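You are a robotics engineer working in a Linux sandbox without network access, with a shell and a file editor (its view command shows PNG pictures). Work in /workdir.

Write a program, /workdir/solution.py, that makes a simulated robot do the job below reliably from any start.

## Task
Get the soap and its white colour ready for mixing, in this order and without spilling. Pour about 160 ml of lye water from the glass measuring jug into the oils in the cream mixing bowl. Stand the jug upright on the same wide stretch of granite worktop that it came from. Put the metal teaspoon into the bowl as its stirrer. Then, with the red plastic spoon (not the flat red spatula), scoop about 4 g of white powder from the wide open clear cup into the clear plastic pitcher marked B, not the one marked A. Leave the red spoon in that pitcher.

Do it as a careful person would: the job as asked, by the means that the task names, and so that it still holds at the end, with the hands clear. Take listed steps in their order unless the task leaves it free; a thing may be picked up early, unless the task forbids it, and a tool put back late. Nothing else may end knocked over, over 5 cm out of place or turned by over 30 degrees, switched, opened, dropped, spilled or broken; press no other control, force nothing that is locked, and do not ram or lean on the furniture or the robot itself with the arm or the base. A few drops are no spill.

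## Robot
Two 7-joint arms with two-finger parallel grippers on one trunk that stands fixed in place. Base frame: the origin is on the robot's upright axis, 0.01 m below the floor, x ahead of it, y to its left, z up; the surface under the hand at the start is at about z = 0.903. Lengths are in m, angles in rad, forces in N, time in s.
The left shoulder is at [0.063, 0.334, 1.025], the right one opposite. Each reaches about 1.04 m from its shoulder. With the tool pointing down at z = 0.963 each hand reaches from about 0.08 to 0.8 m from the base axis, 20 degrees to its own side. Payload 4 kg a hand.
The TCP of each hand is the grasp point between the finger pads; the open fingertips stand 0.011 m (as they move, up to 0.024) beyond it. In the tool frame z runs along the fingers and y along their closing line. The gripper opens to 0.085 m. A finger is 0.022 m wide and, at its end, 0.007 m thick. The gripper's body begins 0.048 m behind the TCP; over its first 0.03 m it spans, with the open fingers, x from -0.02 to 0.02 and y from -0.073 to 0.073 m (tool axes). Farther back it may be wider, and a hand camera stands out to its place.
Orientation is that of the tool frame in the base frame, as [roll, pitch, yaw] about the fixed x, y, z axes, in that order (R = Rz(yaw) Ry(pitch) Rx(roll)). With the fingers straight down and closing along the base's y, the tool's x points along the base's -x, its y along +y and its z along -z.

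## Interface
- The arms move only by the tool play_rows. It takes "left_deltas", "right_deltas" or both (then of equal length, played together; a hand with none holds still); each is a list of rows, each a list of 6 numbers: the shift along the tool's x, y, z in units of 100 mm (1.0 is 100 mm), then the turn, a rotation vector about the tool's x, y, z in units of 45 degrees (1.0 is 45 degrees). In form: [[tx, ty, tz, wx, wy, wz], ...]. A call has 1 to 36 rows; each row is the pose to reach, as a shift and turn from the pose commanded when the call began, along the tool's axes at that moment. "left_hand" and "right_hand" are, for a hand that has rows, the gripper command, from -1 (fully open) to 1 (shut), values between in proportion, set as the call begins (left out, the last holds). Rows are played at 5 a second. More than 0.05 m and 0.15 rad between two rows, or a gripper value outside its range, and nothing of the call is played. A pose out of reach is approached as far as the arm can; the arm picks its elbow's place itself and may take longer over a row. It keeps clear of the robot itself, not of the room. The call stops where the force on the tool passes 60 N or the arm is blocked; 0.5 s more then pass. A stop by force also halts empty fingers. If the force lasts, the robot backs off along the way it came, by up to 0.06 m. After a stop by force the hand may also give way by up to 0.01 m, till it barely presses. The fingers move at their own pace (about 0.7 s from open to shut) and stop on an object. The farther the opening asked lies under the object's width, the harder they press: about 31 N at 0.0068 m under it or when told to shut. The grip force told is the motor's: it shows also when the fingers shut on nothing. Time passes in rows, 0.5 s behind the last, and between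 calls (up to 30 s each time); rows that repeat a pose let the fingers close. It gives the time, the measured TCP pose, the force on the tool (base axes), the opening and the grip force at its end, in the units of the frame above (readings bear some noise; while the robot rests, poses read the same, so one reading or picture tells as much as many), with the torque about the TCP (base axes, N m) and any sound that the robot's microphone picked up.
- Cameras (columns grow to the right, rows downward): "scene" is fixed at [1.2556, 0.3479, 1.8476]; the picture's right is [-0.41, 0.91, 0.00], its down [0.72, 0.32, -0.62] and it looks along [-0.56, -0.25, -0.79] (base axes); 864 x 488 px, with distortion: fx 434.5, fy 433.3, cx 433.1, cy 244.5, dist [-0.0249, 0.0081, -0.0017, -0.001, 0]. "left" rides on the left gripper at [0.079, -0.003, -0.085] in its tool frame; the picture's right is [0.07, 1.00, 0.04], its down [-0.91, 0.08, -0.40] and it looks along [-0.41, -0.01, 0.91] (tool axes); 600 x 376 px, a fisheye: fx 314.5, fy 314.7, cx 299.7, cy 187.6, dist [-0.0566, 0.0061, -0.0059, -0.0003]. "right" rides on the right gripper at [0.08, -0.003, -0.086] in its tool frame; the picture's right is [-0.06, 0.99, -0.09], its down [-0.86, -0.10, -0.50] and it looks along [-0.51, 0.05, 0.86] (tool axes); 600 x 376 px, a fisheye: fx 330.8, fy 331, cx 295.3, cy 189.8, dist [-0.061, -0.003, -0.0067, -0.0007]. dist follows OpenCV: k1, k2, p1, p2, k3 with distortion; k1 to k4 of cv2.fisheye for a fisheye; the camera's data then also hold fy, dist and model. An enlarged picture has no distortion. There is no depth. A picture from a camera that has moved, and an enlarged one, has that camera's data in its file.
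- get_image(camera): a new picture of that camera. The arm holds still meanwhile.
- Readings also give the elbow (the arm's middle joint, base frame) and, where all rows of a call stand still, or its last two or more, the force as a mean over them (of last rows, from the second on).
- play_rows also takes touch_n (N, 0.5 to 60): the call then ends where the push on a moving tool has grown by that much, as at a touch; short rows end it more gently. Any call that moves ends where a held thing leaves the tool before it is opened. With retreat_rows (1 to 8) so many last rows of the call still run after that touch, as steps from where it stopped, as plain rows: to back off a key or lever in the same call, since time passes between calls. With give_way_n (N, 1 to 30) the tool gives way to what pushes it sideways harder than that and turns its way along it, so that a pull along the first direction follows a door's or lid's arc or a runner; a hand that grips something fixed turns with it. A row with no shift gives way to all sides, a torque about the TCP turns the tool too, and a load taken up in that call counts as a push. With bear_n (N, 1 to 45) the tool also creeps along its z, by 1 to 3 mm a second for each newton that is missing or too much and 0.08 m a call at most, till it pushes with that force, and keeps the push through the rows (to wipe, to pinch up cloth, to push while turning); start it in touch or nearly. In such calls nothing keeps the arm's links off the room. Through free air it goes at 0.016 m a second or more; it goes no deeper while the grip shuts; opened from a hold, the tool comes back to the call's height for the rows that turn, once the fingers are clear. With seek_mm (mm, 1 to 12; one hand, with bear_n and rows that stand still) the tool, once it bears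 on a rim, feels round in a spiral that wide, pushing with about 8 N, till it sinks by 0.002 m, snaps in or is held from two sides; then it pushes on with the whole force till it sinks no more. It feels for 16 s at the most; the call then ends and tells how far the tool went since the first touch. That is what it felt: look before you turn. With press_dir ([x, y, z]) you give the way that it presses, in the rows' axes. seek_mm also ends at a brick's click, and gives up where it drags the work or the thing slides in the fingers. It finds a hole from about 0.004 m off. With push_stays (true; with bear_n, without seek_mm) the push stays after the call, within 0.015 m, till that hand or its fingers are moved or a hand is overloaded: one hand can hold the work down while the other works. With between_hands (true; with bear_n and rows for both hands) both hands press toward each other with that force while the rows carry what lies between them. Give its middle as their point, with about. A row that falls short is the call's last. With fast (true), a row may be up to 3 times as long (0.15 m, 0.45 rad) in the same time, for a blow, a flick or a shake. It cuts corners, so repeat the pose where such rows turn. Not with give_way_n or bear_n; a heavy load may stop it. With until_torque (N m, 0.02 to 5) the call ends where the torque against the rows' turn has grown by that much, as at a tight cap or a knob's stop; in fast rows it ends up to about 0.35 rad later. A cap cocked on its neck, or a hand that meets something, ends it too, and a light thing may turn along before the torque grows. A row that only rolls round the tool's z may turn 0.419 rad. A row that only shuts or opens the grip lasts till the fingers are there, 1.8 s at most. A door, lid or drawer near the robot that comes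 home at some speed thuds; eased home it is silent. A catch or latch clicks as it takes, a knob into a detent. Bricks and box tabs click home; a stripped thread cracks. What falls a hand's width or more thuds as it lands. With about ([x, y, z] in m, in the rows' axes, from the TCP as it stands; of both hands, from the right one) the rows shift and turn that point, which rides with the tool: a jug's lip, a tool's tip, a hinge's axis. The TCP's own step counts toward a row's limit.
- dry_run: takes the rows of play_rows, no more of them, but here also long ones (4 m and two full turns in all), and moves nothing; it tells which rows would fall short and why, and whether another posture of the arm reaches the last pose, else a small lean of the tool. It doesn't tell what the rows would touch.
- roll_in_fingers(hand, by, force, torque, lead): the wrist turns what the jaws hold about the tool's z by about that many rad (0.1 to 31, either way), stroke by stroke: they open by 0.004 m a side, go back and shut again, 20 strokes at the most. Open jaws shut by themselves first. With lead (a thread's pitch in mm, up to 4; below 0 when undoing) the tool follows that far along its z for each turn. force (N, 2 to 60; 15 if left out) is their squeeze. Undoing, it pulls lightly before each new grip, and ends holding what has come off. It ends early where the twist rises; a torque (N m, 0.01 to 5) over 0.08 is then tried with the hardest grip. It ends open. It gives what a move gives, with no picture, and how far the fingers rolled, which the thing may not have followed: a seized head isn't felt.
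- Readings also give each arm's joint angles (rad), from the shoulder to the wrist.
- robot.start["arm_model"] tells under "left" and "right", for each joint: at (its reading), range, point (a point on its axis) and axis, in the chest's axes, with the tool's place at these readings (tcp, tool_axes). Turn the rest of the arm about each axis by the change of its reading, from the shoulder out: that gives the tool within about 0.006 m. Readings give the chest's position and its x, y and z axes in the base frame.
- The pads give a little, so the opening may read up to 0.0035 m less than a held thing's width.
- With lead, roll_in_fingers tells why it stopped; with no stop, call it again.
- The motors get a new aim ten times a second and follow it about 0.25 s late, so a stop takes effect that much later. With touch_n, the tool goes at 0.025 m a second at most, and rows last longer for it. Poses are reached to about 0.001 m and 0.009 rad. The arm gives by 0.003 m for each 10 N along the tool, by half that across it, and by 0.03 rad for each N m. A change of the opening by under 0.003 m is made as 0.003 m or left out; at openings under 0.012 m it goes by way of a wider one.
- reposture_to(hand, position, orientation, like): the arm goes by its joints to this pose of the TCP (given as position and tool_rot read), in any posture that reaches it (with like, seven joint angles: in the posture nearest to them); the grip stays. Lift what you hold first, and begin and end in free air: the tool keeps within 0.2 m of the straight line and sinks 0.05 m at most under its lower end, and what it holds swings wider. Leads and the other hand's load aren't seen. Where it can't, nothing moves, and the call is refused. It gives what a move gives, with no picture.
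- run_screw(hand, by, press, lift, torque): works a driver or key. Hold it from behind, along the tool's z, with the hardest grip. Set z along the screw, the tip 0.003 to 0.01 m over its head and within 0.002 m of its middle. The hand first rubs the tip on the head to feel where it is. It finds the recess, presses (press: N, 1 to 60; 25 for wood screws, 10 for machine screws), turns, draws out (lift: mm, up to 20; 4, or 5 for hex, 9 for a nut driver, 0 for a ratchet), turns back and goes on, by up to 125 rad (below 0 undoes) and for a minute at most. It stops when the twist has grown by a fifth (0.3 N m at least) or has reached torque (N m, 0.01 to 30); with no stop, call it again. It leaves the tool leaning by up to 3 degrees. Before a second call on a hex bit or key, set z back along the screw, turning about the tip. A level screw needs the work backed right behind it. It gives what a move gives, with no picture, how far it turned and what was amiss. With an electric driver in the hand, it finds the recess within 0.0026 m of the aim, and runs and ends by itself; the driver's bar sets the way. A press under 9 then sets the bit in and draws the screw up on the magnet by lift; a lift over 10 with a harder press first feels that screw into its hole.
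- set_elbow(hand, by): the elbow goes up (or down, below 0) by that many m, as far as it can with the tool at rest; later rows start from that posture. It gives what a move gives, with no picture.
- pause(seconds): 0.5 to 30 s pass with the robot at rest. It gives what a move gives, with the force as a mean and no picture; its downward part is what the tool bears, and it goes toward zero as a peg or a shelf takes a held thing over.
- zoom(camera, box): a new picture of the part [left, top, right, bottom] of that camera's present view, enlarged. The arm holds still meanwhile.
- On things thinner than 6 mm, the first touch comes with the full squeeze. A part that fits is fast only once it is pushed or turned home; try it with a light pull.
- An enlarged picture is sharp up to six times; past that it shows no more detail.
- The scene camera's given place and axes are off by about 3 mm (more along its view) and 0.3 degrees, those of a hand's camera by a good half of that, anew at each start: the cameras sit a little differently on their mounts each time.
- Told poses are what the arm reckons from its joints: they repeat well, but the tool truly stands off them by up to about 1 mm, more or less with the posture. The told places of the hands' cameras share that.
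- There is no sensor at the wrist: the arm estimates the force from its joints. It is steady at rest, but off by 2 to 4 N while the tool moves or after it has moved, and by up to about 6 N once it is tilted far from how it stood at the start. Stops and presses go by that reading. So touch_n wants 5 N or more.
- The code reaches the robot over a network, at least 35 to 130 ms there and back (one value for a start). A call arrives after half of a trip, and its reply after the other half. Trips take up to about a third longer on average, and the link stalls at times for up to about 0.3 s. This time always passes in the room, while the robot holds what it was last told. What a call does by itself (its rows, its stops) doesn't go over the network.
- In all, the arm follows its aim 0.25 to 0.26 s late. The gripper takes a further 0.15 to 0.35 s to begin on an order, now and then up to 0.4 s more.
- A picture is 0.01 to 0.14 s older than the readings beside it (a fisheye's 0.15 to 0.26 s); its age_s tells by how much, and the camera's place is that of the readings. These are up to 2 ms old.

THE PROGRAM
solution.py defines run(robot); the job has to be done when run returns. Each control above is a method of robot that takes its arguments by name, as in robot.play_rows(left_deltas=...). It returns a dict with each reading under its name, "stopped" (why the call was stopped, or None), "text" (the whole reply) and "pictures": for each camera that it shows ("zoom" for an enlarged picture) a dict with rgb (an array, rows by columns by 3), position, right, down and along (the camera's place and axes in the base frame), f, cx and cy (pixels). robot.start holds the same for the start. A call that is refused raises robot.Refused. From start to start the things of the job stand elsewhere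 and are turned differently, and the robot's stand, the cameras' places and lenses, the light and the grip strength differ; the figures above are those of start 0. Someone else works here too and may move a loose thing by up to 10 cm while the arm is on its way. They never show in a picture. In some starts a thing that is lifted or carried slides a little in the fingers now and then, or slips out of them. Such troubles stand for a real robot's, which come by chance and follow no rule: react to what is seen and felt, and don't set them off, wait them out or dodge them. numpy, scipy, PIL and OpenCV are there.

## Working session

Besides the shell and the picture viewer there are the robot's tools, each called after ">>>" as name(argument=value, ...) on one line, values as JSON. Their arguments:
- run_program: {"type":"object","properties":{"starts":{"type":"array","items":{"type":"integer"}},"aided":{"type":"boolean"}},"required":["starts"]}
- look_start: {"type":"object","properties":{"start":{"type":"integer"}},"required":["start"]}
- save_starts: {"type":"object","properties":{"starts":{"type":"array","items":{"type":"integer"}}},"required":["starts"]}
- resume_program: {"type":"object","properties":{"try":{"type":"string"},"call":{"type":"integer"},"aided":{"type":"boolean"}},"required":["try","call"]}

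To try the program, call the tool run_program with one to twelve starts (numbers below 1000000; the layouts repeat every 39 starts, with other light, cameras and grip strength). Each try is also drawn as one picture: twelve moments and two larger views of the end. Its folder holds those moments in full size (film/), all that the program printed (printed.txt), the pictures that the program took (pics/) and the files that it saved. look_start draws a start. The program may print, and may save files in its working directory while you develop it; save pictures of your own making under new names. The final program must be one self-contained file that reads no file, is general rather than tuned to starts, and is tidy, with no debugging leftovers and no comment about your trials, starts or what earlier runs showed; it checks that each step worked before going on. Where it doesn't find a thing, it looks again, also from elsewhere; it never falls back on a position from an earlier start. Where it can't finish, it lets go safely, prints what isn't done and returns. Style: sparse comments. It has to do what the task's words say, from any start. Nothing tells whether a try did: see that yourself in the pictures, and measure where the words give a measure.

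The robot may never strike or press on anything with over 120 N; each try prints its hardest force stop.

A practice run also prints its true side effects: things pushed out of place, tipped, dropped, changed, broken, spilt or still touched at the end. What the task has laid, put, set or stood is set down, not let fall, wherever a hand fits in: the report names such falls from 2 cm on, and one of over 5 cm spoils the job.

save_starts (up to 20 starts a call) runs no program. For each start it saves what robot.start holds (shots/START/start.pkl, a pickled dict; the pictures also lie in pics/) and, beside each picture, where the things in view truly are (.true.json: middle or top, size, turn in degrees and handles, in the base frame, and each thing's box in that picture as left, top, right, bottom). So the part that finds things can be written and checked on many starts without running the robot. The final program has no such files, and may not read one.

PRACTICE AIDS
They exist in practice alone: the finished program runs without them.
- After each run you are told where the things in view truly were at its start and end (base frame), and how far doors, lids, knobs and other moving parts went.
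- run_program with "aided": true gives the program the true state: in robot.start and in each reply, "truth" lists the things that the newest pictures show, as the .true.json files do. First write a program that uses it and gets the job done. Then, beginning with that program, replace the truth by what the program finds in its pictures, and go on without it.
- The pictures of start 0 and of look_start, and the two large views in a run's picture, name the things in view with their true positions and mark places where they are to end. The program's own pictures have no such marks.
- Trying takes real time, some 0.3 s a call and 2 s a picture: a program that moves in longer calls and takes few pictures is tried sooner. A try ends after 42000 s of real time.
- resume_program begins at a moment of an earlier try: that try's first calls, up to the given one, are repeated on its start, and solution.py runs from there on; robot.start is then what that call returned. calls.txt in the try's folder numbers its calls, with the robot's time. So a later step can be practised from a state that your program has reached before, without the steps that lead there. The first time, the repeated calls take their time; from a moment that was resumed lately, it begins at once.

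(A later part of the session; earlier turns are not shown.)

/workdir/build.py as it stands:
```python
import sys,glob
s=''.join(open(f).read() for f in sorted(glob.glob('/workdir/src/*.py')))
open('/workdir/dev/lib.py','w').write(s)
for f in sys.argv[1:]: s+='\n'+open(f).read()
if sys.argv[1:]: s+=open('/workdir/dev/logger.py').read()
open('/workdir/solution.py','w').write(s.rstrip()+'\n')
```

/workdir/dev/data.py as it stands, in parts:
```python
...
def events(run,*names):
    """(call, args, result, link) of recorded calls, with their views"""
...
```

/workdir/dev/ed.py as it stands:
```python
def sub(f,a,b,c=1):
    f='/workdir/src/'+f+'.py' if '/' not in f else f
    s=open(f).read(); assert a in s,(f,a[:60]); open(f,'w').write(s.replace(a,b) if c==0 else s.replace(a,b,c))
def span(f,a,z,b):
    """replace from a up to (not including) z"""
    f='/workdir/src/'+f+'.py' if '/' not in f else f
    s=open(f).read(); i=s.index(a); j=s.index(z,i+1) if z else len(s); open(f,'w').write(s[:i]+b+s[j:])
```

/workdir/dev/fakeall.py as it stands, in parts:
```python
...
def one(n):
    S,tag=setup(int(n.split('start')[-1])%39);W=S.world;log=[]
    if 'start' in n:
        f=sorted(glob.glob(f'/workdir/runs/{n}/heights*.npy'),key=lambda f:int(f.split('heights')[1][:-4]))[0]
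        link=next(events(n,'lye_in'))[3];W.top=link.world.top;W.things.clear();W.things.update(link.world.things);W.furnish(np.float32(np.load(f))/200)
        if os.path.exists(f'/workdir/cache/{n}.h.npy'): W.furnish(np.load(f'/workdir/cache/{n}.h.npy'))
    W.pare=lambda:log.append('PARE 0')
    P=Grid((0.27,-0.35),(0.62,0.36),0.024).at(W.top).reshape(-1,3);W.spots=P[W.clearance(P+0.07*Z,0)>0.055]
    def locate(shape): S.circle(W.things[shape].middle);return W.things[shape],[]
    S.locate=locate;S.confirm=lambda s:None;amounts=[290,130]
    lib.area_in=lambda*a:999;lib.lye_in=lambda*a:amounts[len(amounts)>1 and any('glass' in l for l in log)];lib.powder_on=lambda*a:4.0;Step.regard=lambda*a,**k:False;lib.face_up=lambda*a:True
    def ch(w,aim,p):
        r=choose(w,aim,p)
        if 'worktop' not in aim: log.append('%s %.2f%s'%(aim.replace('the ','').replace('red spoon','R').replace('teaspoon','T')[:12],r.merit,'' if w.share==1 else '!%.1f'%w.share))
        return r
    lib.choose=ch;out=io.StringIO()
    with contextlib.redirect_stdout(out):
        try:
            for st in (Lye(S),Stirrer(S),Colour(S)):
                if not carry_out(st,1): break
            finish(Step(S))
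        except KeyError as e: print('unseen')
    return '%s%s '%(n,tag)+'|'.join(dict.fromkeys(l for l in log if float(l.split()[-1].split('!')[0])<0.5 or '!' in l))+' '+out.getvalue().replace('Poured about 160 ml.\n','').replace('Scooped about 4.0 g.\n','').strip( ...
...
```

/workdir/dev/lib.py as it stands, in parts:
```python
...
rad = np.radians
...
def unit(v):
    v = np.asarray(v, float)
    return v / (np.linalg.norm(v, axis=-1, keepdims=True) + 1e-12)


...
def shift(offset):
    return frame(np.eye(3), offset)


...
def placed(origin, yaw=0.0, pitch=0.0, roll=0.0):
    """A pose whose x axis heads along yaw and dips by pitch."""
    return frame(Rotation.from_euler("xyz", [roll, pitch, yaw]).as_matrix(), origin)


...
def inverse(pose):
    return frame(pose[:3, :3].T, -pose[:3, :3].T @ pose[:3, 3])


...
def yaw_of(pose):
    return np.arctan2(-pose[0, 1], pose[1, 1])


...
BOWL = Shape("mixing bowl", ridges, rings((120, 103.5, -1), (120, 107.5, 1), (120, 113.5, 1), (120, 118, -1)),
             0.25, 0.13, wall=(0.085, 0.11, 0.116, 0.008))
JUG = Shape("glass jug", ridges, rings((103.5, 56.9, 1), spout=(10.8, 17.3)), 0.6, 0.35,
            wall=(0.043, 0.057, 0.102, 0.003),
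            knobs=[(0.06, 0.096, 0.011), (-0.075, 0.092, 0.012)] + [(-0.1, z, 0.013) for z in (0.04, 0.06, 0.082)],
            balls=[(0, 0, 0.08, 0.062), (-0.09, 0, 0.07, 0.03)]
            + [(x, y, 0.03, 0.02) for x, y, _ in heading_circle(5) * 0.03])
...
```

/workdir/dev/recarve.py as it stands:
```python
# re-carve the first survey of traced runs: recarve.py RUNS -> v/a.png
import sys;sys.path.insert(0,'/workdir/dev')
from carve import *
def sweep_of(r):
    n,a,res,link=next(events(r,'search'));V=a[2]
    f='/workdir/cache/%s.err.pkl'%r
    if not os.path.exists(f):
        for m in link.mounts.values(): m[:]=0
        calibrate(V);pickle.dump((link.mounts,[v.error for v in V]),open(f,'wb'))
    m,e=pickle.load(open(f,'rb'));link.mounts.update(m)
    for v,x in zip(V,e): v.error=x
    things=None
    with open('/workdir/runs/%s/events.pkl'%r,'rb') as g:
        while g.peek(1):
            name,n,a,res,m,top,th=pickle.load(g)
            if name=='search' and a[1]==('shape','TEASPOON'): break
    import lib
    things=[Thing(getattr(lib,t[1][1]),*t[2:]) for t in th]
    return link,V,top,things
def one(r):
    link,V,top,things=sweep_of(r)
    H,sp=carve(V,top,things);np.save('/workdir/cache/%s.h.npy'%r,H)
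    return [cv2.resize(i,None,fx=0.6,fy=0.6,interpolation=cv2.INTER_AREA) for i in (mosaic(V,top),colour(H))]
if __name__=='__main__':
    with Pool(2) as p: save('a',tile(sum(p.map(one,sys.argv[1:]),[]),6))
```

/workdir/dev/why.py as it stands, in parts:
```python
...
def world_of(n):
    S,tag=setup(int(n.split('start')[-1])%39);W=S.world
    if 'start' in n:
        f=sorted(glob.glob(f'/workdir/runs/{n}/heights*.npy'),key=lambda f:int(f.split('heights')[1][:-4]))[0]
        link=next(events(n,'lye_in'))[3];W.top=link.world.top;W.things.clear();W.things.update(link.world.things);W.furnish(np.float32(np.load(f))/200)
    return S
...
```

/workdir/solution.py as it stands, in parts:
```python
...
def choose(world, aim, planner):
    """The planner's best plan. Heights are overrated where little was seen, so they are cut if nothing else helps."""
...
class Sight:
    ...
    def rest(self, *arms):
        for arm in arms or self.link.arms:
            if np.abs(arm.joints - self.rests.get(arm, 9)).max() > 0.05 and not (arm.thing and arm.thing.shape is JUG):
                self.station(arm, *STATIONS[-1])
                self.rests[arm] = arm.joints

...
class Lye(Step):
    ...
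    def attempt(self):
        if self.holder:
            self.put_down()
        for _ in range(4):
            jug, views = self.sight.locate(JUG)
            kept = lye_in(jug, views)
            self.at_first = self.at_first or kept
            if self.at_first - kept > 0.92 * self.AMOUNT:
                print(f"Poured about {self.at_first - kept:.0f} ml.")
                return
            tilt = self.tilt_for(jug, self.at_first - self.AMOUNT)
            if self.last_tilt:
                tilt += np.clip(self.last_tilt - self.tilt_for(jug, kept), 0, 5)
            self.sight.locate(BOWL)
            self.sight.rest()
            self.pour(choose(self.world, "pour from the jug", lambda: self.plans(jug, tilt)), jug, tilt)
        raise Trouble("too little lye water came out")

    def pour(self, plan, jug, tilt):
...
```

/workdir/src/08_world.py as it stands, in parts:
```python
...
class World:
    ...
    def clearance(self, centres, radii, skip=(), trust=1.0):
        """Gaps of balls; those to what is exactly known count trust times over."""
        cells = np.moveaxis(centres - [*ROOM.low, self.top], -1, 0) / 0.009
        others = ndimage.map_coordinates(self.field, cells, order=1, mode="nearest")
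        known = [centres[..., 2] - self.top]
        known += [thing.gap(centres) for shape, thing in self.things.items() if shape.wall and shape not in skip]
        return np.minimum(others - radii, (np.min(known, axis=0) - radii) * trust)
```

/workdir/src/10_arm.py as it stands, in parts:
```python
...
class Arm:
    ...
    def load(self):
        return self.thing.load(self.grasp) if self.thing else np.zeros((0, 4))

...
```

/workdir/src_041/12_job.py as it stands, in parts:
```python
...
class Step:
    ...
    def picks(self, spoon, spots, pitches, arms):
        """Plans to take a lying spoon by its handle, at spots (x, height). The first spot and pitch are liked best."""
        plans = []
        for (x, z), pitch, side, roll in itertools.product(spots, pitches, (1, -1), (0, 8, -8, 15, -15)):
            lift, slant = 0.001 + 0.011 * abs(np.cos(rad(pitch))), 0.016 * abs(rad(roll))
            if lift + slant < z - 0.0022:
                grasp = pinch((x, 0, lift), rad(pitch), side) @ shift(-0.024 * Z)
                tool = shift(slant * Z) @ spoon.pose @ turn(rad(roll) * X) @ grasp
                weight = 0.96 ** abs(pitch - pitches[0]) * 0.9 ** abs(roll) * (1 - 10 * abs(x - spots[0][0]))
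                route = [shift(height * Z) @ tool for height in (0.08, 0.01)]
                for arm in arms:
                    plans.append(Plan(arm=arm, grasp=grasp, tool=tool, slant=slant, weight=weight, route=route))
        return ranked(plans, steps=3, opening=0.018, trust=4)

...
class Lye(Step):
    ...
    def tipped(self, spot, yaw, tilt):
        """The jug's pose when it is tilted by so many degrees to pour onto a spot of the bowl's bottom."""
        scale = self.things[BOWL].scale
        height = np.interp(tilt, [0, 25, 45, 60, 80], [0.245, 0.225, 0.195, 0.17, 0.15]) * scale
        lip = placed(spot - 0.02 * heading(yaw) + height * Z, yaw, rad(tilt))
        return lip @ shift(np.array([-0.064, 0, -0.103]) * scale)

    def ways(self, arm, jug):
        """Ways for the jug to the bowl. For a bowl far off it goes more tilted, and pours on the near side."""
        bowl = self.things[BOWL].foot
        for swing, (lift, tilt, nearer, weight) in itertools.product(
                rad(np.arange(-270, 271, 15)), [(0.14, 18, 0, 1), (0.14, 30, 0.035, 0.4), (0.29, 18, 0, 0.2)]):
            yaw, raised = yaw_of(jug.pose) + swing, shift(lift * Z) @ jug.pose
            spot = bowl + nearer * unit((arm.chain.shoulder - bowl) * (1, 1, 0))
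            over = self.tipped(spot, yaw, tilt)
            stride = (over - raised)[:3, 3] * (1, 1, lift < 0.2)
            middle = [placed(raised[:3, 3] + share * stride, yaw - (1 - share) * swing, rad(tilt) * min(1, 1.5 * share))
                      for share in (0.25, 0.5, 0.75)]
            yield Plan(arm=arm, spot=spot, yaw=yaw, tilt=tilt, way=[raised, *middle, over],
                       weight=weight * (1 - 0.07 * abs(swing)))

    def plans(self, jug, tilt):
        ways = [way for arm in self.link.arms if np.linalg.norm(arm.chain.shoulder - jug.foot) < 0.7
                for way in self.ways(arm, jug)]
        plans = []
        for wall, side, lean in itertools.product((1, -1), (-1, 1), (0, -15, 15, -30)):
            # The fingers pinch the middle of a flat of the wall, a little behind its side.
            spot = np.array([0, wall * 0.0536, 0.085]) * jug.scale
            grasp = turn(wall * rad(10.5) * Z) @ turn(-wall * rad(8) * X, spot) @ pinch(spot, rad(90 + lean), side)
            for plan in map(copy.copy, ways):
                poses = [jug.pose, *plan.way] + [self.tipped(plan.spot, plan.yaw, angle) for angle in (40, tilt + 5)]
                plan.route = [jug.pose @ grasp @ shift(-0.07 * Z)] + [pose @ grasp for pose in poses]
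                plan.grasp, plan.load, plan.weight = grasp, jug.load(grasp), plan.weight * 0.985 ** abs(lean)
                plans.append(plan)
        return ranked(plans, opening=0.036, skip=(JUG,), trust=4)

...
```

View /workdir/v/a.png

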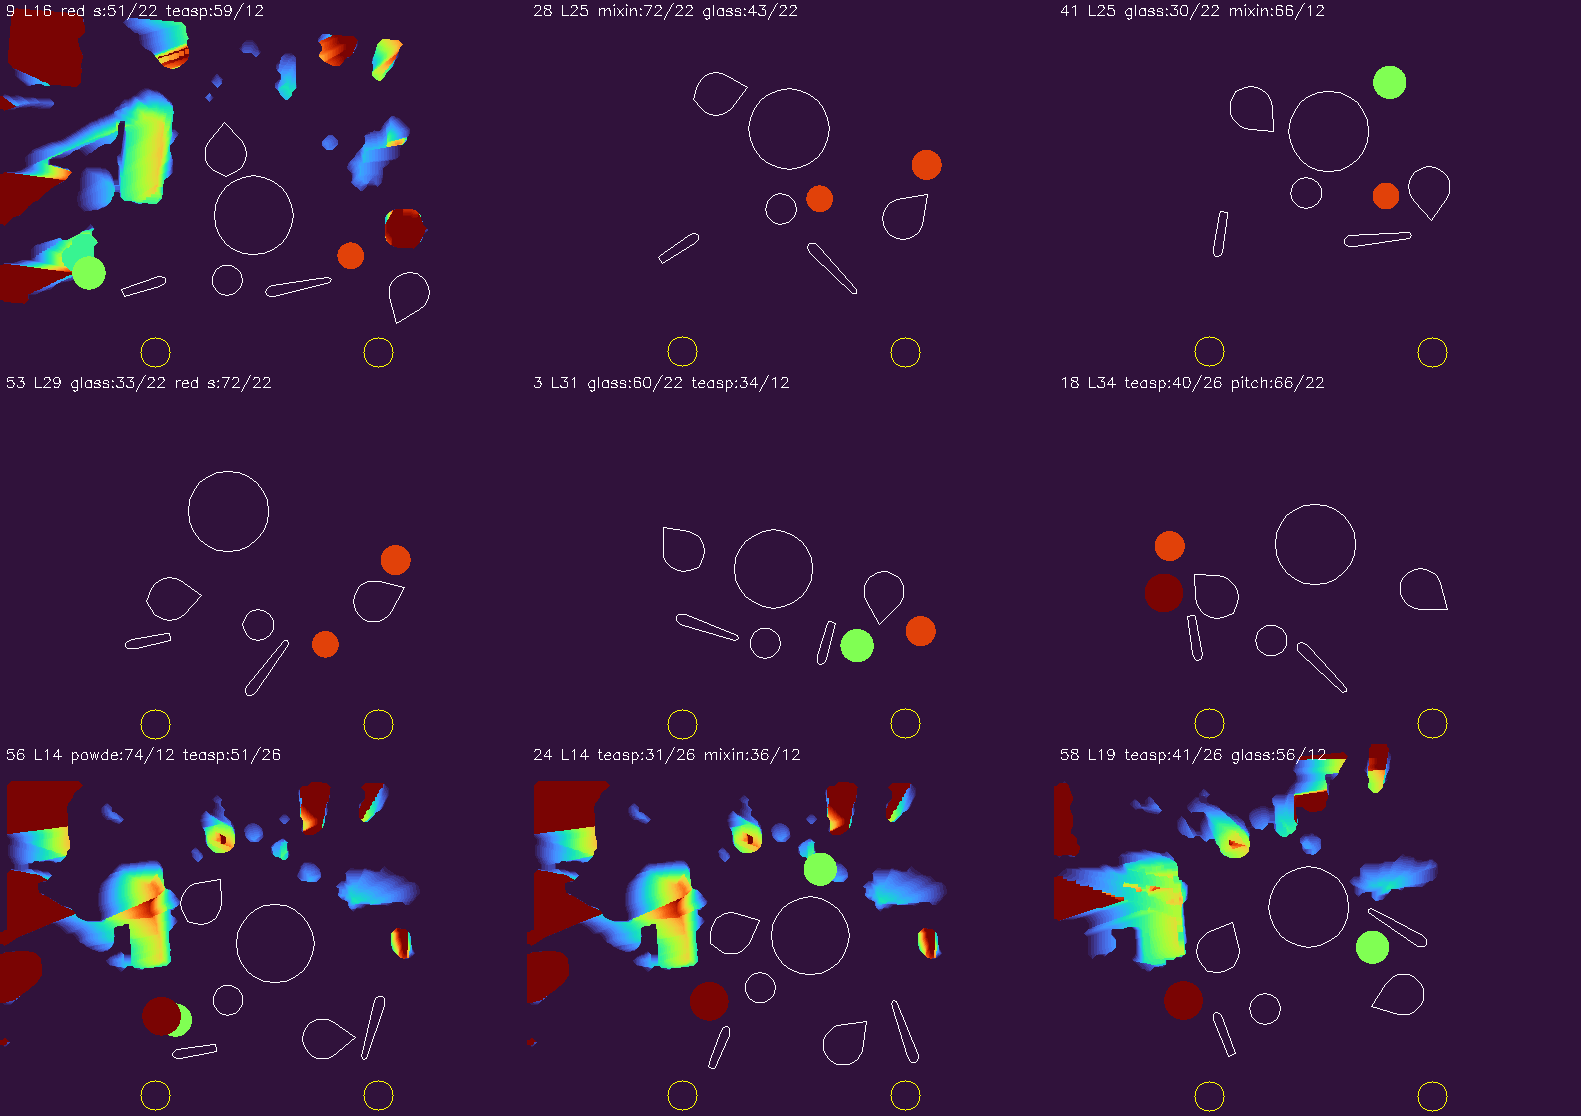

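```bash
cd /workdir && PYTHONPATH=dev:$PYTHONPATH python3 - <<'E'
from ed import *
span('12_job','''    def ways(self, arm, jug):''','''    def plans(self, jug, tilt):''','''    def ways(self, arm, jug):
        """Ways for the jug to the bowl: straight, more tilted to a far bowl's near side, around things or over them."""
        bowl = self.things[BOWL].foot
        kinds = [(0.14, 18, 0, 0, 1), (0.14, 30, 0.035, 0, 0.4), (0.14, 18, 0, 0.12, 0.3), (0.14, 18, 0, -0.12, 0.3),
                 (0.29, 18, 0, 0, 0.2)]
        for swing, (lift, tilt, nearer, aside, weight) in itertools.product(rad(np.arange(-270, 271, 15)), kinds):
            yaw, raised = yaw_of(jug.pose) + swing, shift(lift * Z) @ jug.pose
            spot = bowl + nearer * unit((arm.chain.shoulder - bowl) * (1, 1, 0))
            over = self.tipped(spot, yaw, tilt)
            stride = (over - raised)[:3, 3] * (1, 1, lift < 0.2)
            bulge = aside * unit(np.cross(Z, stride))
            middle = [placed(raised[:3, 3] + share * stride + np.sin(np.pi * share) * bulge, yaw - (1 - share) * swing,
                             rad(tilt) * min(1, 1.5 * share)) for share in (0.25, 0.5, 0.75)]
            yield Plan(arm=arm, spot=spot, yaw=yaw, tilt=tilt, way=[raised, *middle, over],
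                       weight=weight * (1 - 0.07 * abs(swing)))

''')
sub('12_job','''        plans = []
        for wall, side, lean in''','''        plans, standing = [], jug.load(inverse(jug.pose))
        overlaps = np.maximum(0.003 - self.world.clearance(standing[:, :3], standing[:, 3], skip=(JUG,)), 0)
        for wall, side, lean in''')
sub('12_job','''            for plan in map(copy.copy, ways):
''','''            load = jug.load(grasp) - np.outer(overlaps, (0, 0, 0, 1))
            for plan in map(copy.copy, ways):
''')
sub('12_job','grasp, jug.load(grasp), plan.weight','grasp, load, plan.weight')
E
sed -n '/def ways/,/def attempt/p' src/12_job.py | head -48; python3 build.py exp/trace.py; export OPENBLAS_NUM_THREADS=1; python3 dev/fakeall.py 041_start65624 041_start66446 034_start44778 034_start46222; python3 dev/mc.py 9 28 41 53 | cut -c1-200
```

```text
    def ways(self, arm, jug):
        """Ways for the jug to the bowl: straight, more tilted to a far bowl's near side, around things or over them."""
        bowl = self.things[BOWL].foot
        kinds = [(0.14, 18, 0, 0, 1), (0.14, 30, 0.035, 0, 0.4), (0.14, 18, 0, 0.12, 0.3), (0.14, 18, 0, -0.12, 0.3),
                 (0.29, 18, 0, 0, 0.2)]
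        for swing, (lift, tilt, nearer, aside, weight) in itertools.product(rad(np.arange(-270, 271, 15)), kinds):
            yaw, raised = yaw_of(jug.pose) + swing, shift(lift * Z) @ jug.pose
            spot = bowl + nearer * unit((arm.chain.shoulder - bowl) * (1, 1, 0))
            over = self.tipped(spot, yaw, tilt)
            stride = (over - raised)[:3, 3] * (1, 1, lift < 0.2)
            bulge = aside * unit(np.cross(Z, stride))
            middle = [placed(raised[:3, 3] + share * stride + np.sin(np.pi * share) * bulge, yaw - (1 - share) * swing,
                             rad(tilt) * min(1, 1.5 * share)) for share in (0.25, 0.5, 0.75)]
            yield Plan(arm=arm, spot=spot, yaw=yaw, tilt=tilt, way=[raised, *middle, over],
                       weight=weight * (1 - 0.07 * abs(swing)))

    def plans(self, jug, tilt):
        ways = [way for arm in self.link.arms if np.linalg.norm(arm.chain.shoulder - jug.foot) < 0.7
                for way in self.ways(arm, jug)]
        plans, standing = [], jug.load(inverse(jug.pose))
        overlaps = np.maximum(0.003 - self.world.clearance(standing[:, :3], standing[:, 3], skip=(JUG,)), 0)
        for wall, side, lean in itertools.product((1, -1), (-1, 1), (0, -15, 15, -30)):
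            # The fingers pinch the middle of a flat of the wall, a little behind its side.
            spot = np.array([0, wall * 0.0536, 0.085]) * jug.scale
            grasp = turn(wall * rad(10.5) * Z) @ turn(-wall * rad(8) * X, spot) @ pinch(spot, rad(90 + lean), side)
            load = jug.load(grasp) - np.outer(overlaps, (0, 0, 0, 1))
            for plan in map(copy.copy, ways):
                poses = [jug.pose, *plan.way] + [self.tipped(plan.spot, plan.yaw, angle) for angle in (40, tilt + 5)]
                plan.route = [jug.pose @ grasp @ shift(-0.07 * Z)] + [pose @ grasp for pose in poses]
                plan.grasp, plan.load, plan.weight = grasp, load, plan.weight * 0.985 ** abs(lean)
                plans.append(plan)
        return ranked(plans, opening=0.036, skip=(JUG,), trust=4)

    def attempt(self):
041_start65624  pour from ju 0.20|PARE 0|put glass ju 0.01!0.6|take T 0.20|take R 0.37 
041_start66446  pour from ju 0.14|take R 0.46 
034_start44778   
034_start46222*  
28 L25 mixin:72/22 glass:43/22 PARE 0|pour from ju 0.20!0.8|take T 0.40 
41 L25 glass:30/22 mixin:66/12 PARE 0|pour from ju 0.08!0.6|take T 0.36|take R 0.43 
53 L29 glass:33/22 red s:72/22 PARE 0|pour from ju 0.08!0.8|put glass ju 0.29|take T 0.33|take R 0.49 
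```

```bash
cd /workdir && python3 build.py exp/trace.py && grep -c "def pare" solution.py && awk 'length>120' src/*.py | wc -l && export OPENBLAS_NUM_THREADS=1 && cat > /tmp/p.py <<'E'
import sys;sys.path.insert(0,'/workdir/dev')
from recarve import *
from why import world_of
r='041_start65624'
link,V,top,things=sweep_of(r)
S=world_of(r);W=S.world;W.wide_views=V
for n,a,res,l in events(r,'search'):
    if len(a[2])<=4:
        W.close_views=W.close_views[-8:]+a[2]
        if a[1] is BOWL: break
p=choose(W,'pour',lambda:Lye(S).plans(W.things[JUG],58.5));print('old map',p.merit,W.share,len(W.close_views))
W.pare();p=choose(W,'pour',lambda:Lye(S).plans(W.things[JUG],58.5));print('pared',p.merit,W.share)
E
python3 /tmp/p.py
```

```text
1
0
old map 0.2370125013587382 1.0 12
pared 0.7316669351860368 1.0
```

```bash
cd /workdir && PYTHONPATH=dev:$PYTHONPATH python3 - <<'E'
from ed import *
sub('12_job','''            self.sight.rest()
            self.pour(''','''            self.sight.rest()
            self.world.pare()
            self.pour(''')
E
sed -i "s/W.pare=lambda:log.append('PARE 0')/W.pare=lambda:None/" dev/fakeall.py; python3 build.py exp/trace.py && grep -c "pare()" solution.py && export OPENBLAS_NUM_THREADS=1 && python3 dev/fakeall.py 30 31
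```

```text
2
30   
31  leave R in p 0.33 
```

>>> run_program(starts=[62062,62610,63158,63980,64254,64528,65076,65350,65624,65898,66172,66446])

```text
start 62062: the program ran to its end; ended at 595 s after 438 calls; force stops 0; side effects: none; picture: runs/042_start62062/film.png
truly, at the start (base frame, m): glass measuring jug middle [0.561, -0.272, 0.971], turned -180.0 degrees; mixing bowl middle [0.618, -0.02, 0.979], turned -178.0 degrees; teaspoon middle [0.453, 0.196, 0.925], turned 69.0 degrees; plastic spoon middle [0.349, -0.014, 0.921], turned -6.0 degrees; clear powder cup middle [0.282, 0.089, 0.957], turned -151.0 degrees; plastic pitcher middle [0.684, 0.21, 0.988], turned 162.0 degrees; washing-up liquid pump middle [0.408, -0.405, 1.09], slid to -0.0 (shut 0.0, open 0.013); washing-up liquid bottle middle [0.413, -0.415, 0.989], turned -152.0 degrees
truly, at the end (base frame, m): glass measuring jug middle [0.56, -0.271, 0.971], turned 178.0 degrees; mixing bowl middle [0.618, -0.02, 0.979], turned -178.0 degrees; granite worktop top [0.652, -0.048, 0.918], turned -178.0 degrees; plastic spoon middle [0.667, 0.201, 1.0], turned 57.0 degrees; clear powder cup middle [0.282, 0.089, 0.957], turned -151.0 degrees; plastic pitcher middle [0.684, 0.211, 0.988], turned 162.0 degrees; washing-up liquid pump middle [0.408, -0.405, 1.09], slid to -0.0 (shut 0.0, open 0.013); washing-up liquid bottle middle [0.413, -0.415, 0.989], turned -152.0 degrees
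truly, parts that move: washing-up liquid pump slides from 0 (shut) to 13 (open) mm: -0 at the start, -0 to -0 on the way, -0 at the end; top tool chest drawer slides from 0 (shut) to 475 (open) mm: 0 at the start, 0 to 0 on the way, 0 at the end
real 6920 s |   #436 t590 area_in 848 (0.1s)

start 62610: the program ran to its end; ended at 1017 s after 715 calls; force stops 0; side effects: teaspoon was let fall 4 cm into its place; picture: runs/042_start62610/film.png
truly, at the start (base frame, m): glass measuring jug middle [0.428, -0.441, 0.945], turned -35.0 degrees; mixing bowl middle [0.573, -0.113, 0.953], turned 174.0 degrees; teaspoon middle [0.298, 0.11, 0.9], turned 148.0 degrees; plastic spoon middle [0.257, -0.321, 0.896], turned 71.0 degrees; clear powder cup middle [0.491, 0.188, 0.931], turned -91.0 degrees; plastic pitcher middle [0.683, 0.099, 0.961], turned 145.0 degrees
truly, at the end (base frame, m): glass measuring jug middle [0.427, -0.441, 0.945], turned -34.0 degrees; mixing bowl middle [0.573, -0.113, 0.953], turned 174.0 degrees; granite worktop top [0.601, -0.145, 0.893], turned 174.0 degrees; plastic spoon middle [0.657, 0.104, 0.973], turned 27.0 degrees; clear powder cup middle [0.491, 0.188, 0.931], turned -91.0 degrees; plastic pitcher middle [0.681, 0.099, 0.961], turned 145.0 degrees
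truly, parts that move: top tool chest drawer slides from 0 (shut) to 462 (open) mm: 0 at the start, 0 to 0 on the way, 0 at the end; second tool chest drawer slides from 0 (shut) to 462 (open) mm: 0 at the start, 0 to 0 on the way, 0 at the end
real 6688 s |   #710 t1012 area_in 742 (0.1s)

start 63158: the program ran to its end; ended at 550 s after 366 calls; force stops 0; side effects: none; picture: runs/042_start63158/film.png
truly, at the start (base frame, m): glass measuring jug middle [0.488, -0.294, 0.951], turned -60.0 degrees; mixing bowl middle [0.741, -0.034, 0.959], turned -177.0 degrees; teaspoon middle [0.363, 0.328, 0.904], turned 11.0 degrees; plastic spoon middle [0.418, -0.024, 0.901], turned 12.0 degrees; clear powder cup middle [0.442, 0.184, 0.937], turned 177.0 degrees; plastic pitcher middle [0.698, 0.162, 0.967], turned -175.0 degrees
truly, at the end (base frame, m): glass measuring jug middle [0.486, -0.293, 0.951], turned -58.0 degrees; mixing bowl middle [0.753, -0.042, 0.959], turned -175.0 degrees; granite worktop top [0.774, -0.062, 0.899], turned -177.0 degrees; plastic spoon middle [0.682, 0.147, 0.979], turned 73.0 degrees; clear powder cup middle [0.442, 0.184, 0.937], turned 177.0 degrees; plastic pitcher middle [0.698, 0.161, 0.967], turned -176.0 degrees
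truly, parts that move: washing-up liquid pump slides from 0 (shut) to 13 (open) mm: -0 at the start, -0 to -0 on the way, -0 at the end
real 6219 s |   #364 t545 area_in 1268 (0.1s)

start 63980: the program ran to its end; ended at 578 s after 410 calls; force stops 0; side effects: teaspoon was let fall 3 cm into its place; picture: runs/042_start63980/film.png
truly, at the start (base frame, m): glass measuring jug middle [0.319, -0.287, 0.967], turned 162.0 degrees; mixing bowl middle [0.598, -0.075, 0.976], turned 177.0 degrees; teaspoon middle [0.396, 0.232, 0.921], turned -112.0 degrees; plastic spoon middle [0.414, -0.071, 0.917], turned 76.0 degrees; clear powder cup middle [0.252, 0.084, 0.953], turned 47.0 degrees; plastic pitcher middle [0.652, 0.16, 0.984], turned -72.0 degrees; kitchen roll middle [0.514, -0.384, 1.029], turned -7.0 degrees
truly, at the end (base frame, m): glass measuring jug middle [0.319, -0.288, 0.967], turned 162.0 degrees; mixing bowl middle [0.598, -0.075, 0.976], turned 177.0 degrees; granite worktop top [0.629, -0.107, 0.914], turned 177.0 degrees; plastic spoon middle [0.644, 0.137, 0.997], turned 46.0 degrees; clear powder cup middle [0.252, 0.084, 0.953], turned 47.0 degrees; plastic pitcher middle [0.652, 0.16, 0.984], turned -72.0 degrees; kitchen roll middle [0.514, -0.384, 1.029], turned -7.0 degrees
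truly, parts that move: top tool chest drawer slides from 0 (shut) to 475 (open) mm: 0 at the start, 0 to 0 on the way, 0 at the end; second tool chest drawer slides from 0 (shut) to 475 (open) mm: 0 at the start, 0 to 0 on the way, 0 at the end
real 6418 s |   #407 t573 area_in 1344 (0.1s)

start 64254: the program ran to its end; ended at 602 s after 410 calls; force stops 0; side effects: teaspoon was let fall 3 cm into its place; picture: runs/042_start64254/film.png
truly, at the start (base frame, m): glass measuring jug middle [0.413, -0.395, 0.963], turned -49.0 degrees; mixing bowl middle [0.609, -0.054, 0.971], turned 176.0 degrees; teaspoon middle [0.323, 0.29, 0.917], turned 19.0 degrees; plastic spoon middle [0.238, 0.115, 0.913], turned -83.0 degrees; clear powder cup middle [0.402, -0.099, 0.949], turned -146.0 degrees; plastic pitcher middle [0.695, 0.19, 0.98], turned 58.0 degrees; washing-up liquid pump middle [0.615, -0.31, 1.082], slid to -0.0 (shut 0.0, open 0.013); washing-up liquid bottle middle [0.616, -0.299, 0.981], turned -7.0 degrees
truly, at the end (base frame, m): glass measuring jug middle [0.412, -0.395, 0.963], turned -48.0 degrees; mixing bowl middle [0.609, -0.054, 0.971], turned 176.0 degrees; granite worktop top [0.639, -0.087, 0.91], turned 176.0 degrees; plastic spoon middle [0.691, 0.208, 0.992], turned -49.0 degrees; clear powder cup middle [0.402, -0.099, 0.949], turned -146.0 degrees; plastic pitcher middle [0.696, 0.189, 0.98], turned 58.0 degrees; washing-up liquid pump middle [0.615, -0.31, 1.082], slid to -0.0 (shut 0.0, open 0.013)
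truly, parts that move: washing-up liquid pump slides from 0 (shut) to 13 (open) mm: -0 at the start, -0 to -0 on the way, -0 at the end; second tool chest drawer slides from 0 (shut) to 475 (open) mm: 0 at the start, 0 to 0 on the way, 0 at the end
real 6404 s |   #408 t597 area_in 2342 (0.1s)

start 64528: the program ran to its end; ended at 710 s after 479 calls; force stops 0; side effects: teaspoon was let fall 3 cm into its place; picture: runs/042_start64528/film.png
truly, at the start (base frame, m): glass measuring jug middle [0.34, -0.323, 0.965], turned -116.0 degrees; mixing bowl middle [0.629, -0.077, 0.973], turned 178.0 degrees; teaspoon middle [0.312, 0.184, 0.919], turned -72.0 degrees; plastic spoon middle [0.308, -0.008, 0.915], turned -87.0 degrees; clear powder cup middle [0.437, -0.023, 0.951], turned -44.0 degrees; plastic pitcher middle [0.684, 0.147, 0.982], turned 109.0 degrees; tub lid middle [0.563, -0.461, 1.021], turned -14.0 degrees
truly, at the end (base frame, m): glass measuring jug middle [0.341, -0.322, 0.965], turned -116.0 degrees; mixing bowl middle [0.629, -0.077, 0.973], turned 178.0 degrees; granite worktop top [0.661, -0.108, 0.912], turned 178.0 degrees; plastic spoon middle [0.678, 0.145, 0.995], turned 66.0 degrees; clear powder cup middle [0.437, -0.023, 0.951], turned -44.0 degrees; plastic pitcher middle [0.685, 0.148, 0.982], turned 109.0 degrees; tub lid middle [0.563, -0.461, 1.021], turned -14.0 degrees
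real 6898 s |   #476 t705 area_in 1415 (0.1s)

start 65076: the program ran to its end; ended at 962 s after 621 calls; force stops 0; side effects: teaspoon was let fall 3 cm into its place; picture: runs/042_start65076/film.png
truly, at the start (base frame, m): glass measuring jug middle [0.352, -0.097, 0.943], turned 3.0 degrees; mixing bowl middle [0.627, -0.072, 0.951], turned 178.0 degrees; teaspoon middle [0.418, 0.325, 0.898], turned 4.0 degrees; plastic spoon middle [0.407, 0.004, 0.894], turned -165.0 degrees; clear powder cup middle [0.285, 0.262, 0.93], turned 34.0 degrees; plastic pitcher middle [0.679, 0.182, 0.96], turned -123.0 degrees
truly, at the end (base frame, m): glass measuring jug middle [0.358, -0.098, 0.943], turned 2.0 degrees; mixing bowl middle [0.627, -0.072, 0.951], turned 178.0 degrees; granite worktop top [0.658, -0.102, 0.891], turned 178.0 degrees; plastic spoon middle [0.659, 0.174, 0.971], turned 1.0 degrees; clear powder cup middle [0.285, 0.262, 0.93], turned 34.0 degrees; plastic pitcher middle [0.679, 0.183, 0.96], turned -122.0 degrees
real 8044 s |   #618 t957 area_in 3716 (0.1s)

start 65350: the program ran to its end; ended at 516 s after 367 calls; force stops 0; side effects: none; picture: runs/042_start65350/film.png
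truly, at the start (base frame, m): glass measuring jug middle [0.536, -0.294, 0.971], turned -150.0 degrees; mixing bowl middle [0.706, -0.001, 0.98], turned 175.0 degrees; teaspoon middle [0.423, 0.29, 0.925], turned 16.0 degrees; plastic spoon middle [0.349, -0.118, 0.921], turned 48.0 degrees; clear powder cup middle [0.509, 0.001, 0.958], turned -101.0 degrees; plastic pitcher middle [0.79, 0.233, 0.988], turned -158.0 degrees; tub lid middle [0.441, 0.432, 1.027], turned -1.0 degrees; shea butter tub middle [0.441, 0.432, 0.975], turned -1.0 degrees
truly, at the end (base frame, m): glass measuring jug middle [0.54, -0.292, 0.971], turned -148.0 degrees; mixing bowl middle [0.706, -0.001, 0.98], turned 175.0 degrees; granite worktop top [0.735, -0.034, 0.918], turned 175.0 degrees; plastic spoon middle [0.77, 0.239, 1.0], turned -45.0 degrees; clear powder cup middle [0.509, 0.001, 0.958], turned -101.0 degrees; plastic pitcher middle [0.79, 0.233, 0.988], turned -158.0 degrees; tub lid middle [0.441, 0.432, 1.027], turned -1.0 degrees; shea butter tub middle [0.441, 0.432, 0.975], turned -1.0 degrees
real 5902 s |   #365 t510 area_in 740 (0.1s)

start 65624: the program ran to its end; ended at 574 s after 379 calls; force stops 0; side effects: none; picture: runs/042_start65624/film.png
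truly, at the start (base frame, m): glass measuring jug middle [0.287, -0.375, 0.939], turned 73.0 degrees; mixing bowl middle [0.553, -0.001, 0.947], turned -176.0 degrees; teaspoon middle [0.282, 0.191, 0.894], turned -49.0 degrees; plastic spoon middle [0.237, -0.217, 0.889], turned 8.0 degrees; clear powder cup middle [0.364, 0.048, 0.925], turned 16.0 degrees; plastic pitcher middle [0.513, 0.215, 0.955], turned -73.0 degrees; tub lid middle [0.541, -0.271, 0.993], turned -122.0 degrees; shea butter tub middle [0.541, -0.271, 0.942], turned -122.0 degrees; blue mica pouch middle [0.7, 0.2, 0.987], turned -75.0 degrees
truly, at the end (base frame, m): glass measuring jug middle [0.285, -0.374, 0.939], turned 72.0 degrees; mixing bowl middle [0.552, -0.001, 0.947], turned -177.0 degrees; granite worktop top [0.587, -0.028, 0.887], turned -176.0 degrees; plastic spoon middle [0.504, 0.195, 0.968], turned 37.0 degrees; clear powder cup middle [0.364, 0.048, 0.925], turned 16.0 degrees; plastic pitcher middle [0.512, 0.215, 0.955], turned -73.0 degrees; tub lid middle [0.541, -0.271, 0.993], turned -122.0 degrees
truly, parts that move: washing-up liquid pump slides from 0 (shut) to 13 (open) mm: -0 at the start, -0 to -0 on the way, -0 at the end; top tool chest drawer slides from 0 (shut) to 463 (open) mm: 0 at the start, 0 to 0 on the way, 0 at the end
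real 6538 s |   #377 t569 area_in 858 (0.1s)

start 65898: the program ran to its end; ended at 627 s after 464 calls; force stops 0; side effects: teaspoon was let fall 3 cm into its place; picture: runs/042_start65898/film.png
truly, at the start (base frame, m): glass measuring jug middle [0.353, -0.379, 0.947], turned -17.0 degrees; mixing bowl middle [0.609, -0.069, 0.955], turned 175.0 degrees; teaspoon middle [0.299, 0.212, 0.902], turned 82.0 degrees; plastic spoon middle [0.356, -0.097, 0.898], turned -99.0 degrees; clear powder cup middle [0.396, 0.125, 0.933], turned -157.0 degrees; plastic pitcher middle [0.581, 0.166, 0.964], turned 28.0 degrees; tub lid middle [0.534, -0.296, 1.002], turned -75.0 degrees; shea butter tub middle [0.534, -0.296, 0.95], turned -75.0 degrees
truly, at the end (base frame, m): glass measuring jug middle [0.354, -0.379, 0.947], turned -19.0 degrees; mixing bowl middle [0.609, -0.069, 0.955], turned 175.0 degrees; granite worktop top [0.638, -0.101, 0.895], turned 175.0 degrees; plastic spoon middle [0.585, 0.157, 0.976], turned 85.0 degrees; clear powder cup middle [0.396, 0.125, 0.933], turned -157.0 degrees; plastic pitcher middle [0.58, 0.166, 0.964], turned 26.0 degrees; tub lid middle [0.534, -0.296, 1.002], turned -75.0 degrees; shea butter tub middle [0.534, -0.296, 0.95], turned -75.0 degrees
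real 6724 s |   #461 t622 area_in 1014 (0.1s)

start 66172: the program ran to its end; ended at 698 s after 500 calls; force stops 0; side effects: none; picture: runs/042_start66172/film.png
truly, at the start (base frame, m): glass measuring jug middle [0.337, -0.432, 0.961], turned -141.0 degrees; mixing bowl middle [0.576, -0.105, 0.969], turned -101.0 degrees; granite worktop top [0.649, -0.147, 0.908], turned 176.0 degrees; teaspoon middle [0.457, 0.254, 0.915], turned -8.0 degrees; plastic spoon middle [0.33, -0.144, 0.911], turned 82.0 degrees; clear powder cup middle [0.434, 0.151, 0.947], turned -21.0 degrees; plastic pitcher middle [0.627, 0.141, 0.978], turned -161.0 degrees; purple mica pouch middle [0.552, -0.38, 1.01], turned -131.0 degrees
truly, at the end (base frame, m): glass measuring jug middle [0.337, -0.431, 0.961], turned -142.0 degrees; mixing bowl middle [0.576, -0.105, 0.969], turned -101.0 degrees; granite worktop top [0.649, -0.147, 0.908], turned 176.0 degrees; plastic spoon middle [0.611, 0.124, 0.99], turned 73.0 degrees; clear powder cup middle [0.434, 0.151, 0.947], turned -21.0 degrees; plastic pitcher middle [0.627, 0.141, 0.978], turned -161.0 degrees; blue mica pouch middle [0.493, 0.482, 1.015], turned 156.0 degrees; purple mica pouch middle [0.552, -0.38, 1.01], turned -131.0 degrees
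real 6819 s |   #498 t692 area_in 957 (0.1s)

start 66446: the program ran to its end; ended at 587 s after 447 calls; force stops 0; side effects: none; picture: runs/042_start66446/film.png
truly, at the start (base frame, m): glass measuring jug middle [0.498, -0.328, 0.964], turned -152.0 degrees; mixing bowl middle [0.685, 0.126, 0.973], turned 5.0 degrees; granite worktop top [0.67, -0.042, 0.911], turned 179.0 degrees; teaspoon middle [0.293, 0.394, 0.918], turned -77.0 degrees; plastic spoon middle [0.278, 0.05, 0.914], turned 68.0 degrees; clear powder cup middle [0.382, 0.05, 0.95], turned -76.0 degrees; plastic pitcher middle [0.401, 0.235, 0.981], turned -13.0 degrees; washing-up liquid pump middle [0.607, -0.183, 1.083], slid to -0.0 (shut 0.0, open 0.013); washing-up liquid bottle middle [0.614, -0.192, 0.982], turned -142.0 degrees
truly, at the end (base frame, m): glass measuring jug middle [0.498, -0.326, 0.964], turned -152.0 degrees; mixing bowl middle [0.685, 0.126, 0.973], turned 5.0 degrees; granite worktop top [0.67, -0.042, 0.911], turned 179.0 degrees; plastic spoon middle [0.415, 0.218, 0.994], turned 91.0 degrees; clear powder cup middle [0.382, 0.05, 0.95], turned -76.0 degrees; plastic pitcher middle [0.401, 0.235, 0.981], turned -13.0 degrees; purple mica pouch middle [0.404, 0.624, 1.019], turned 6.0 degrees
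truly, parts that move: washing-up liquid pump slides from 0 (shut) to 13 (open) mm: -0 at the start, -0 to -0 on the way, -0 at the end
real 6824 s |   #444 t582 area_in 1328 (0.1s)
```

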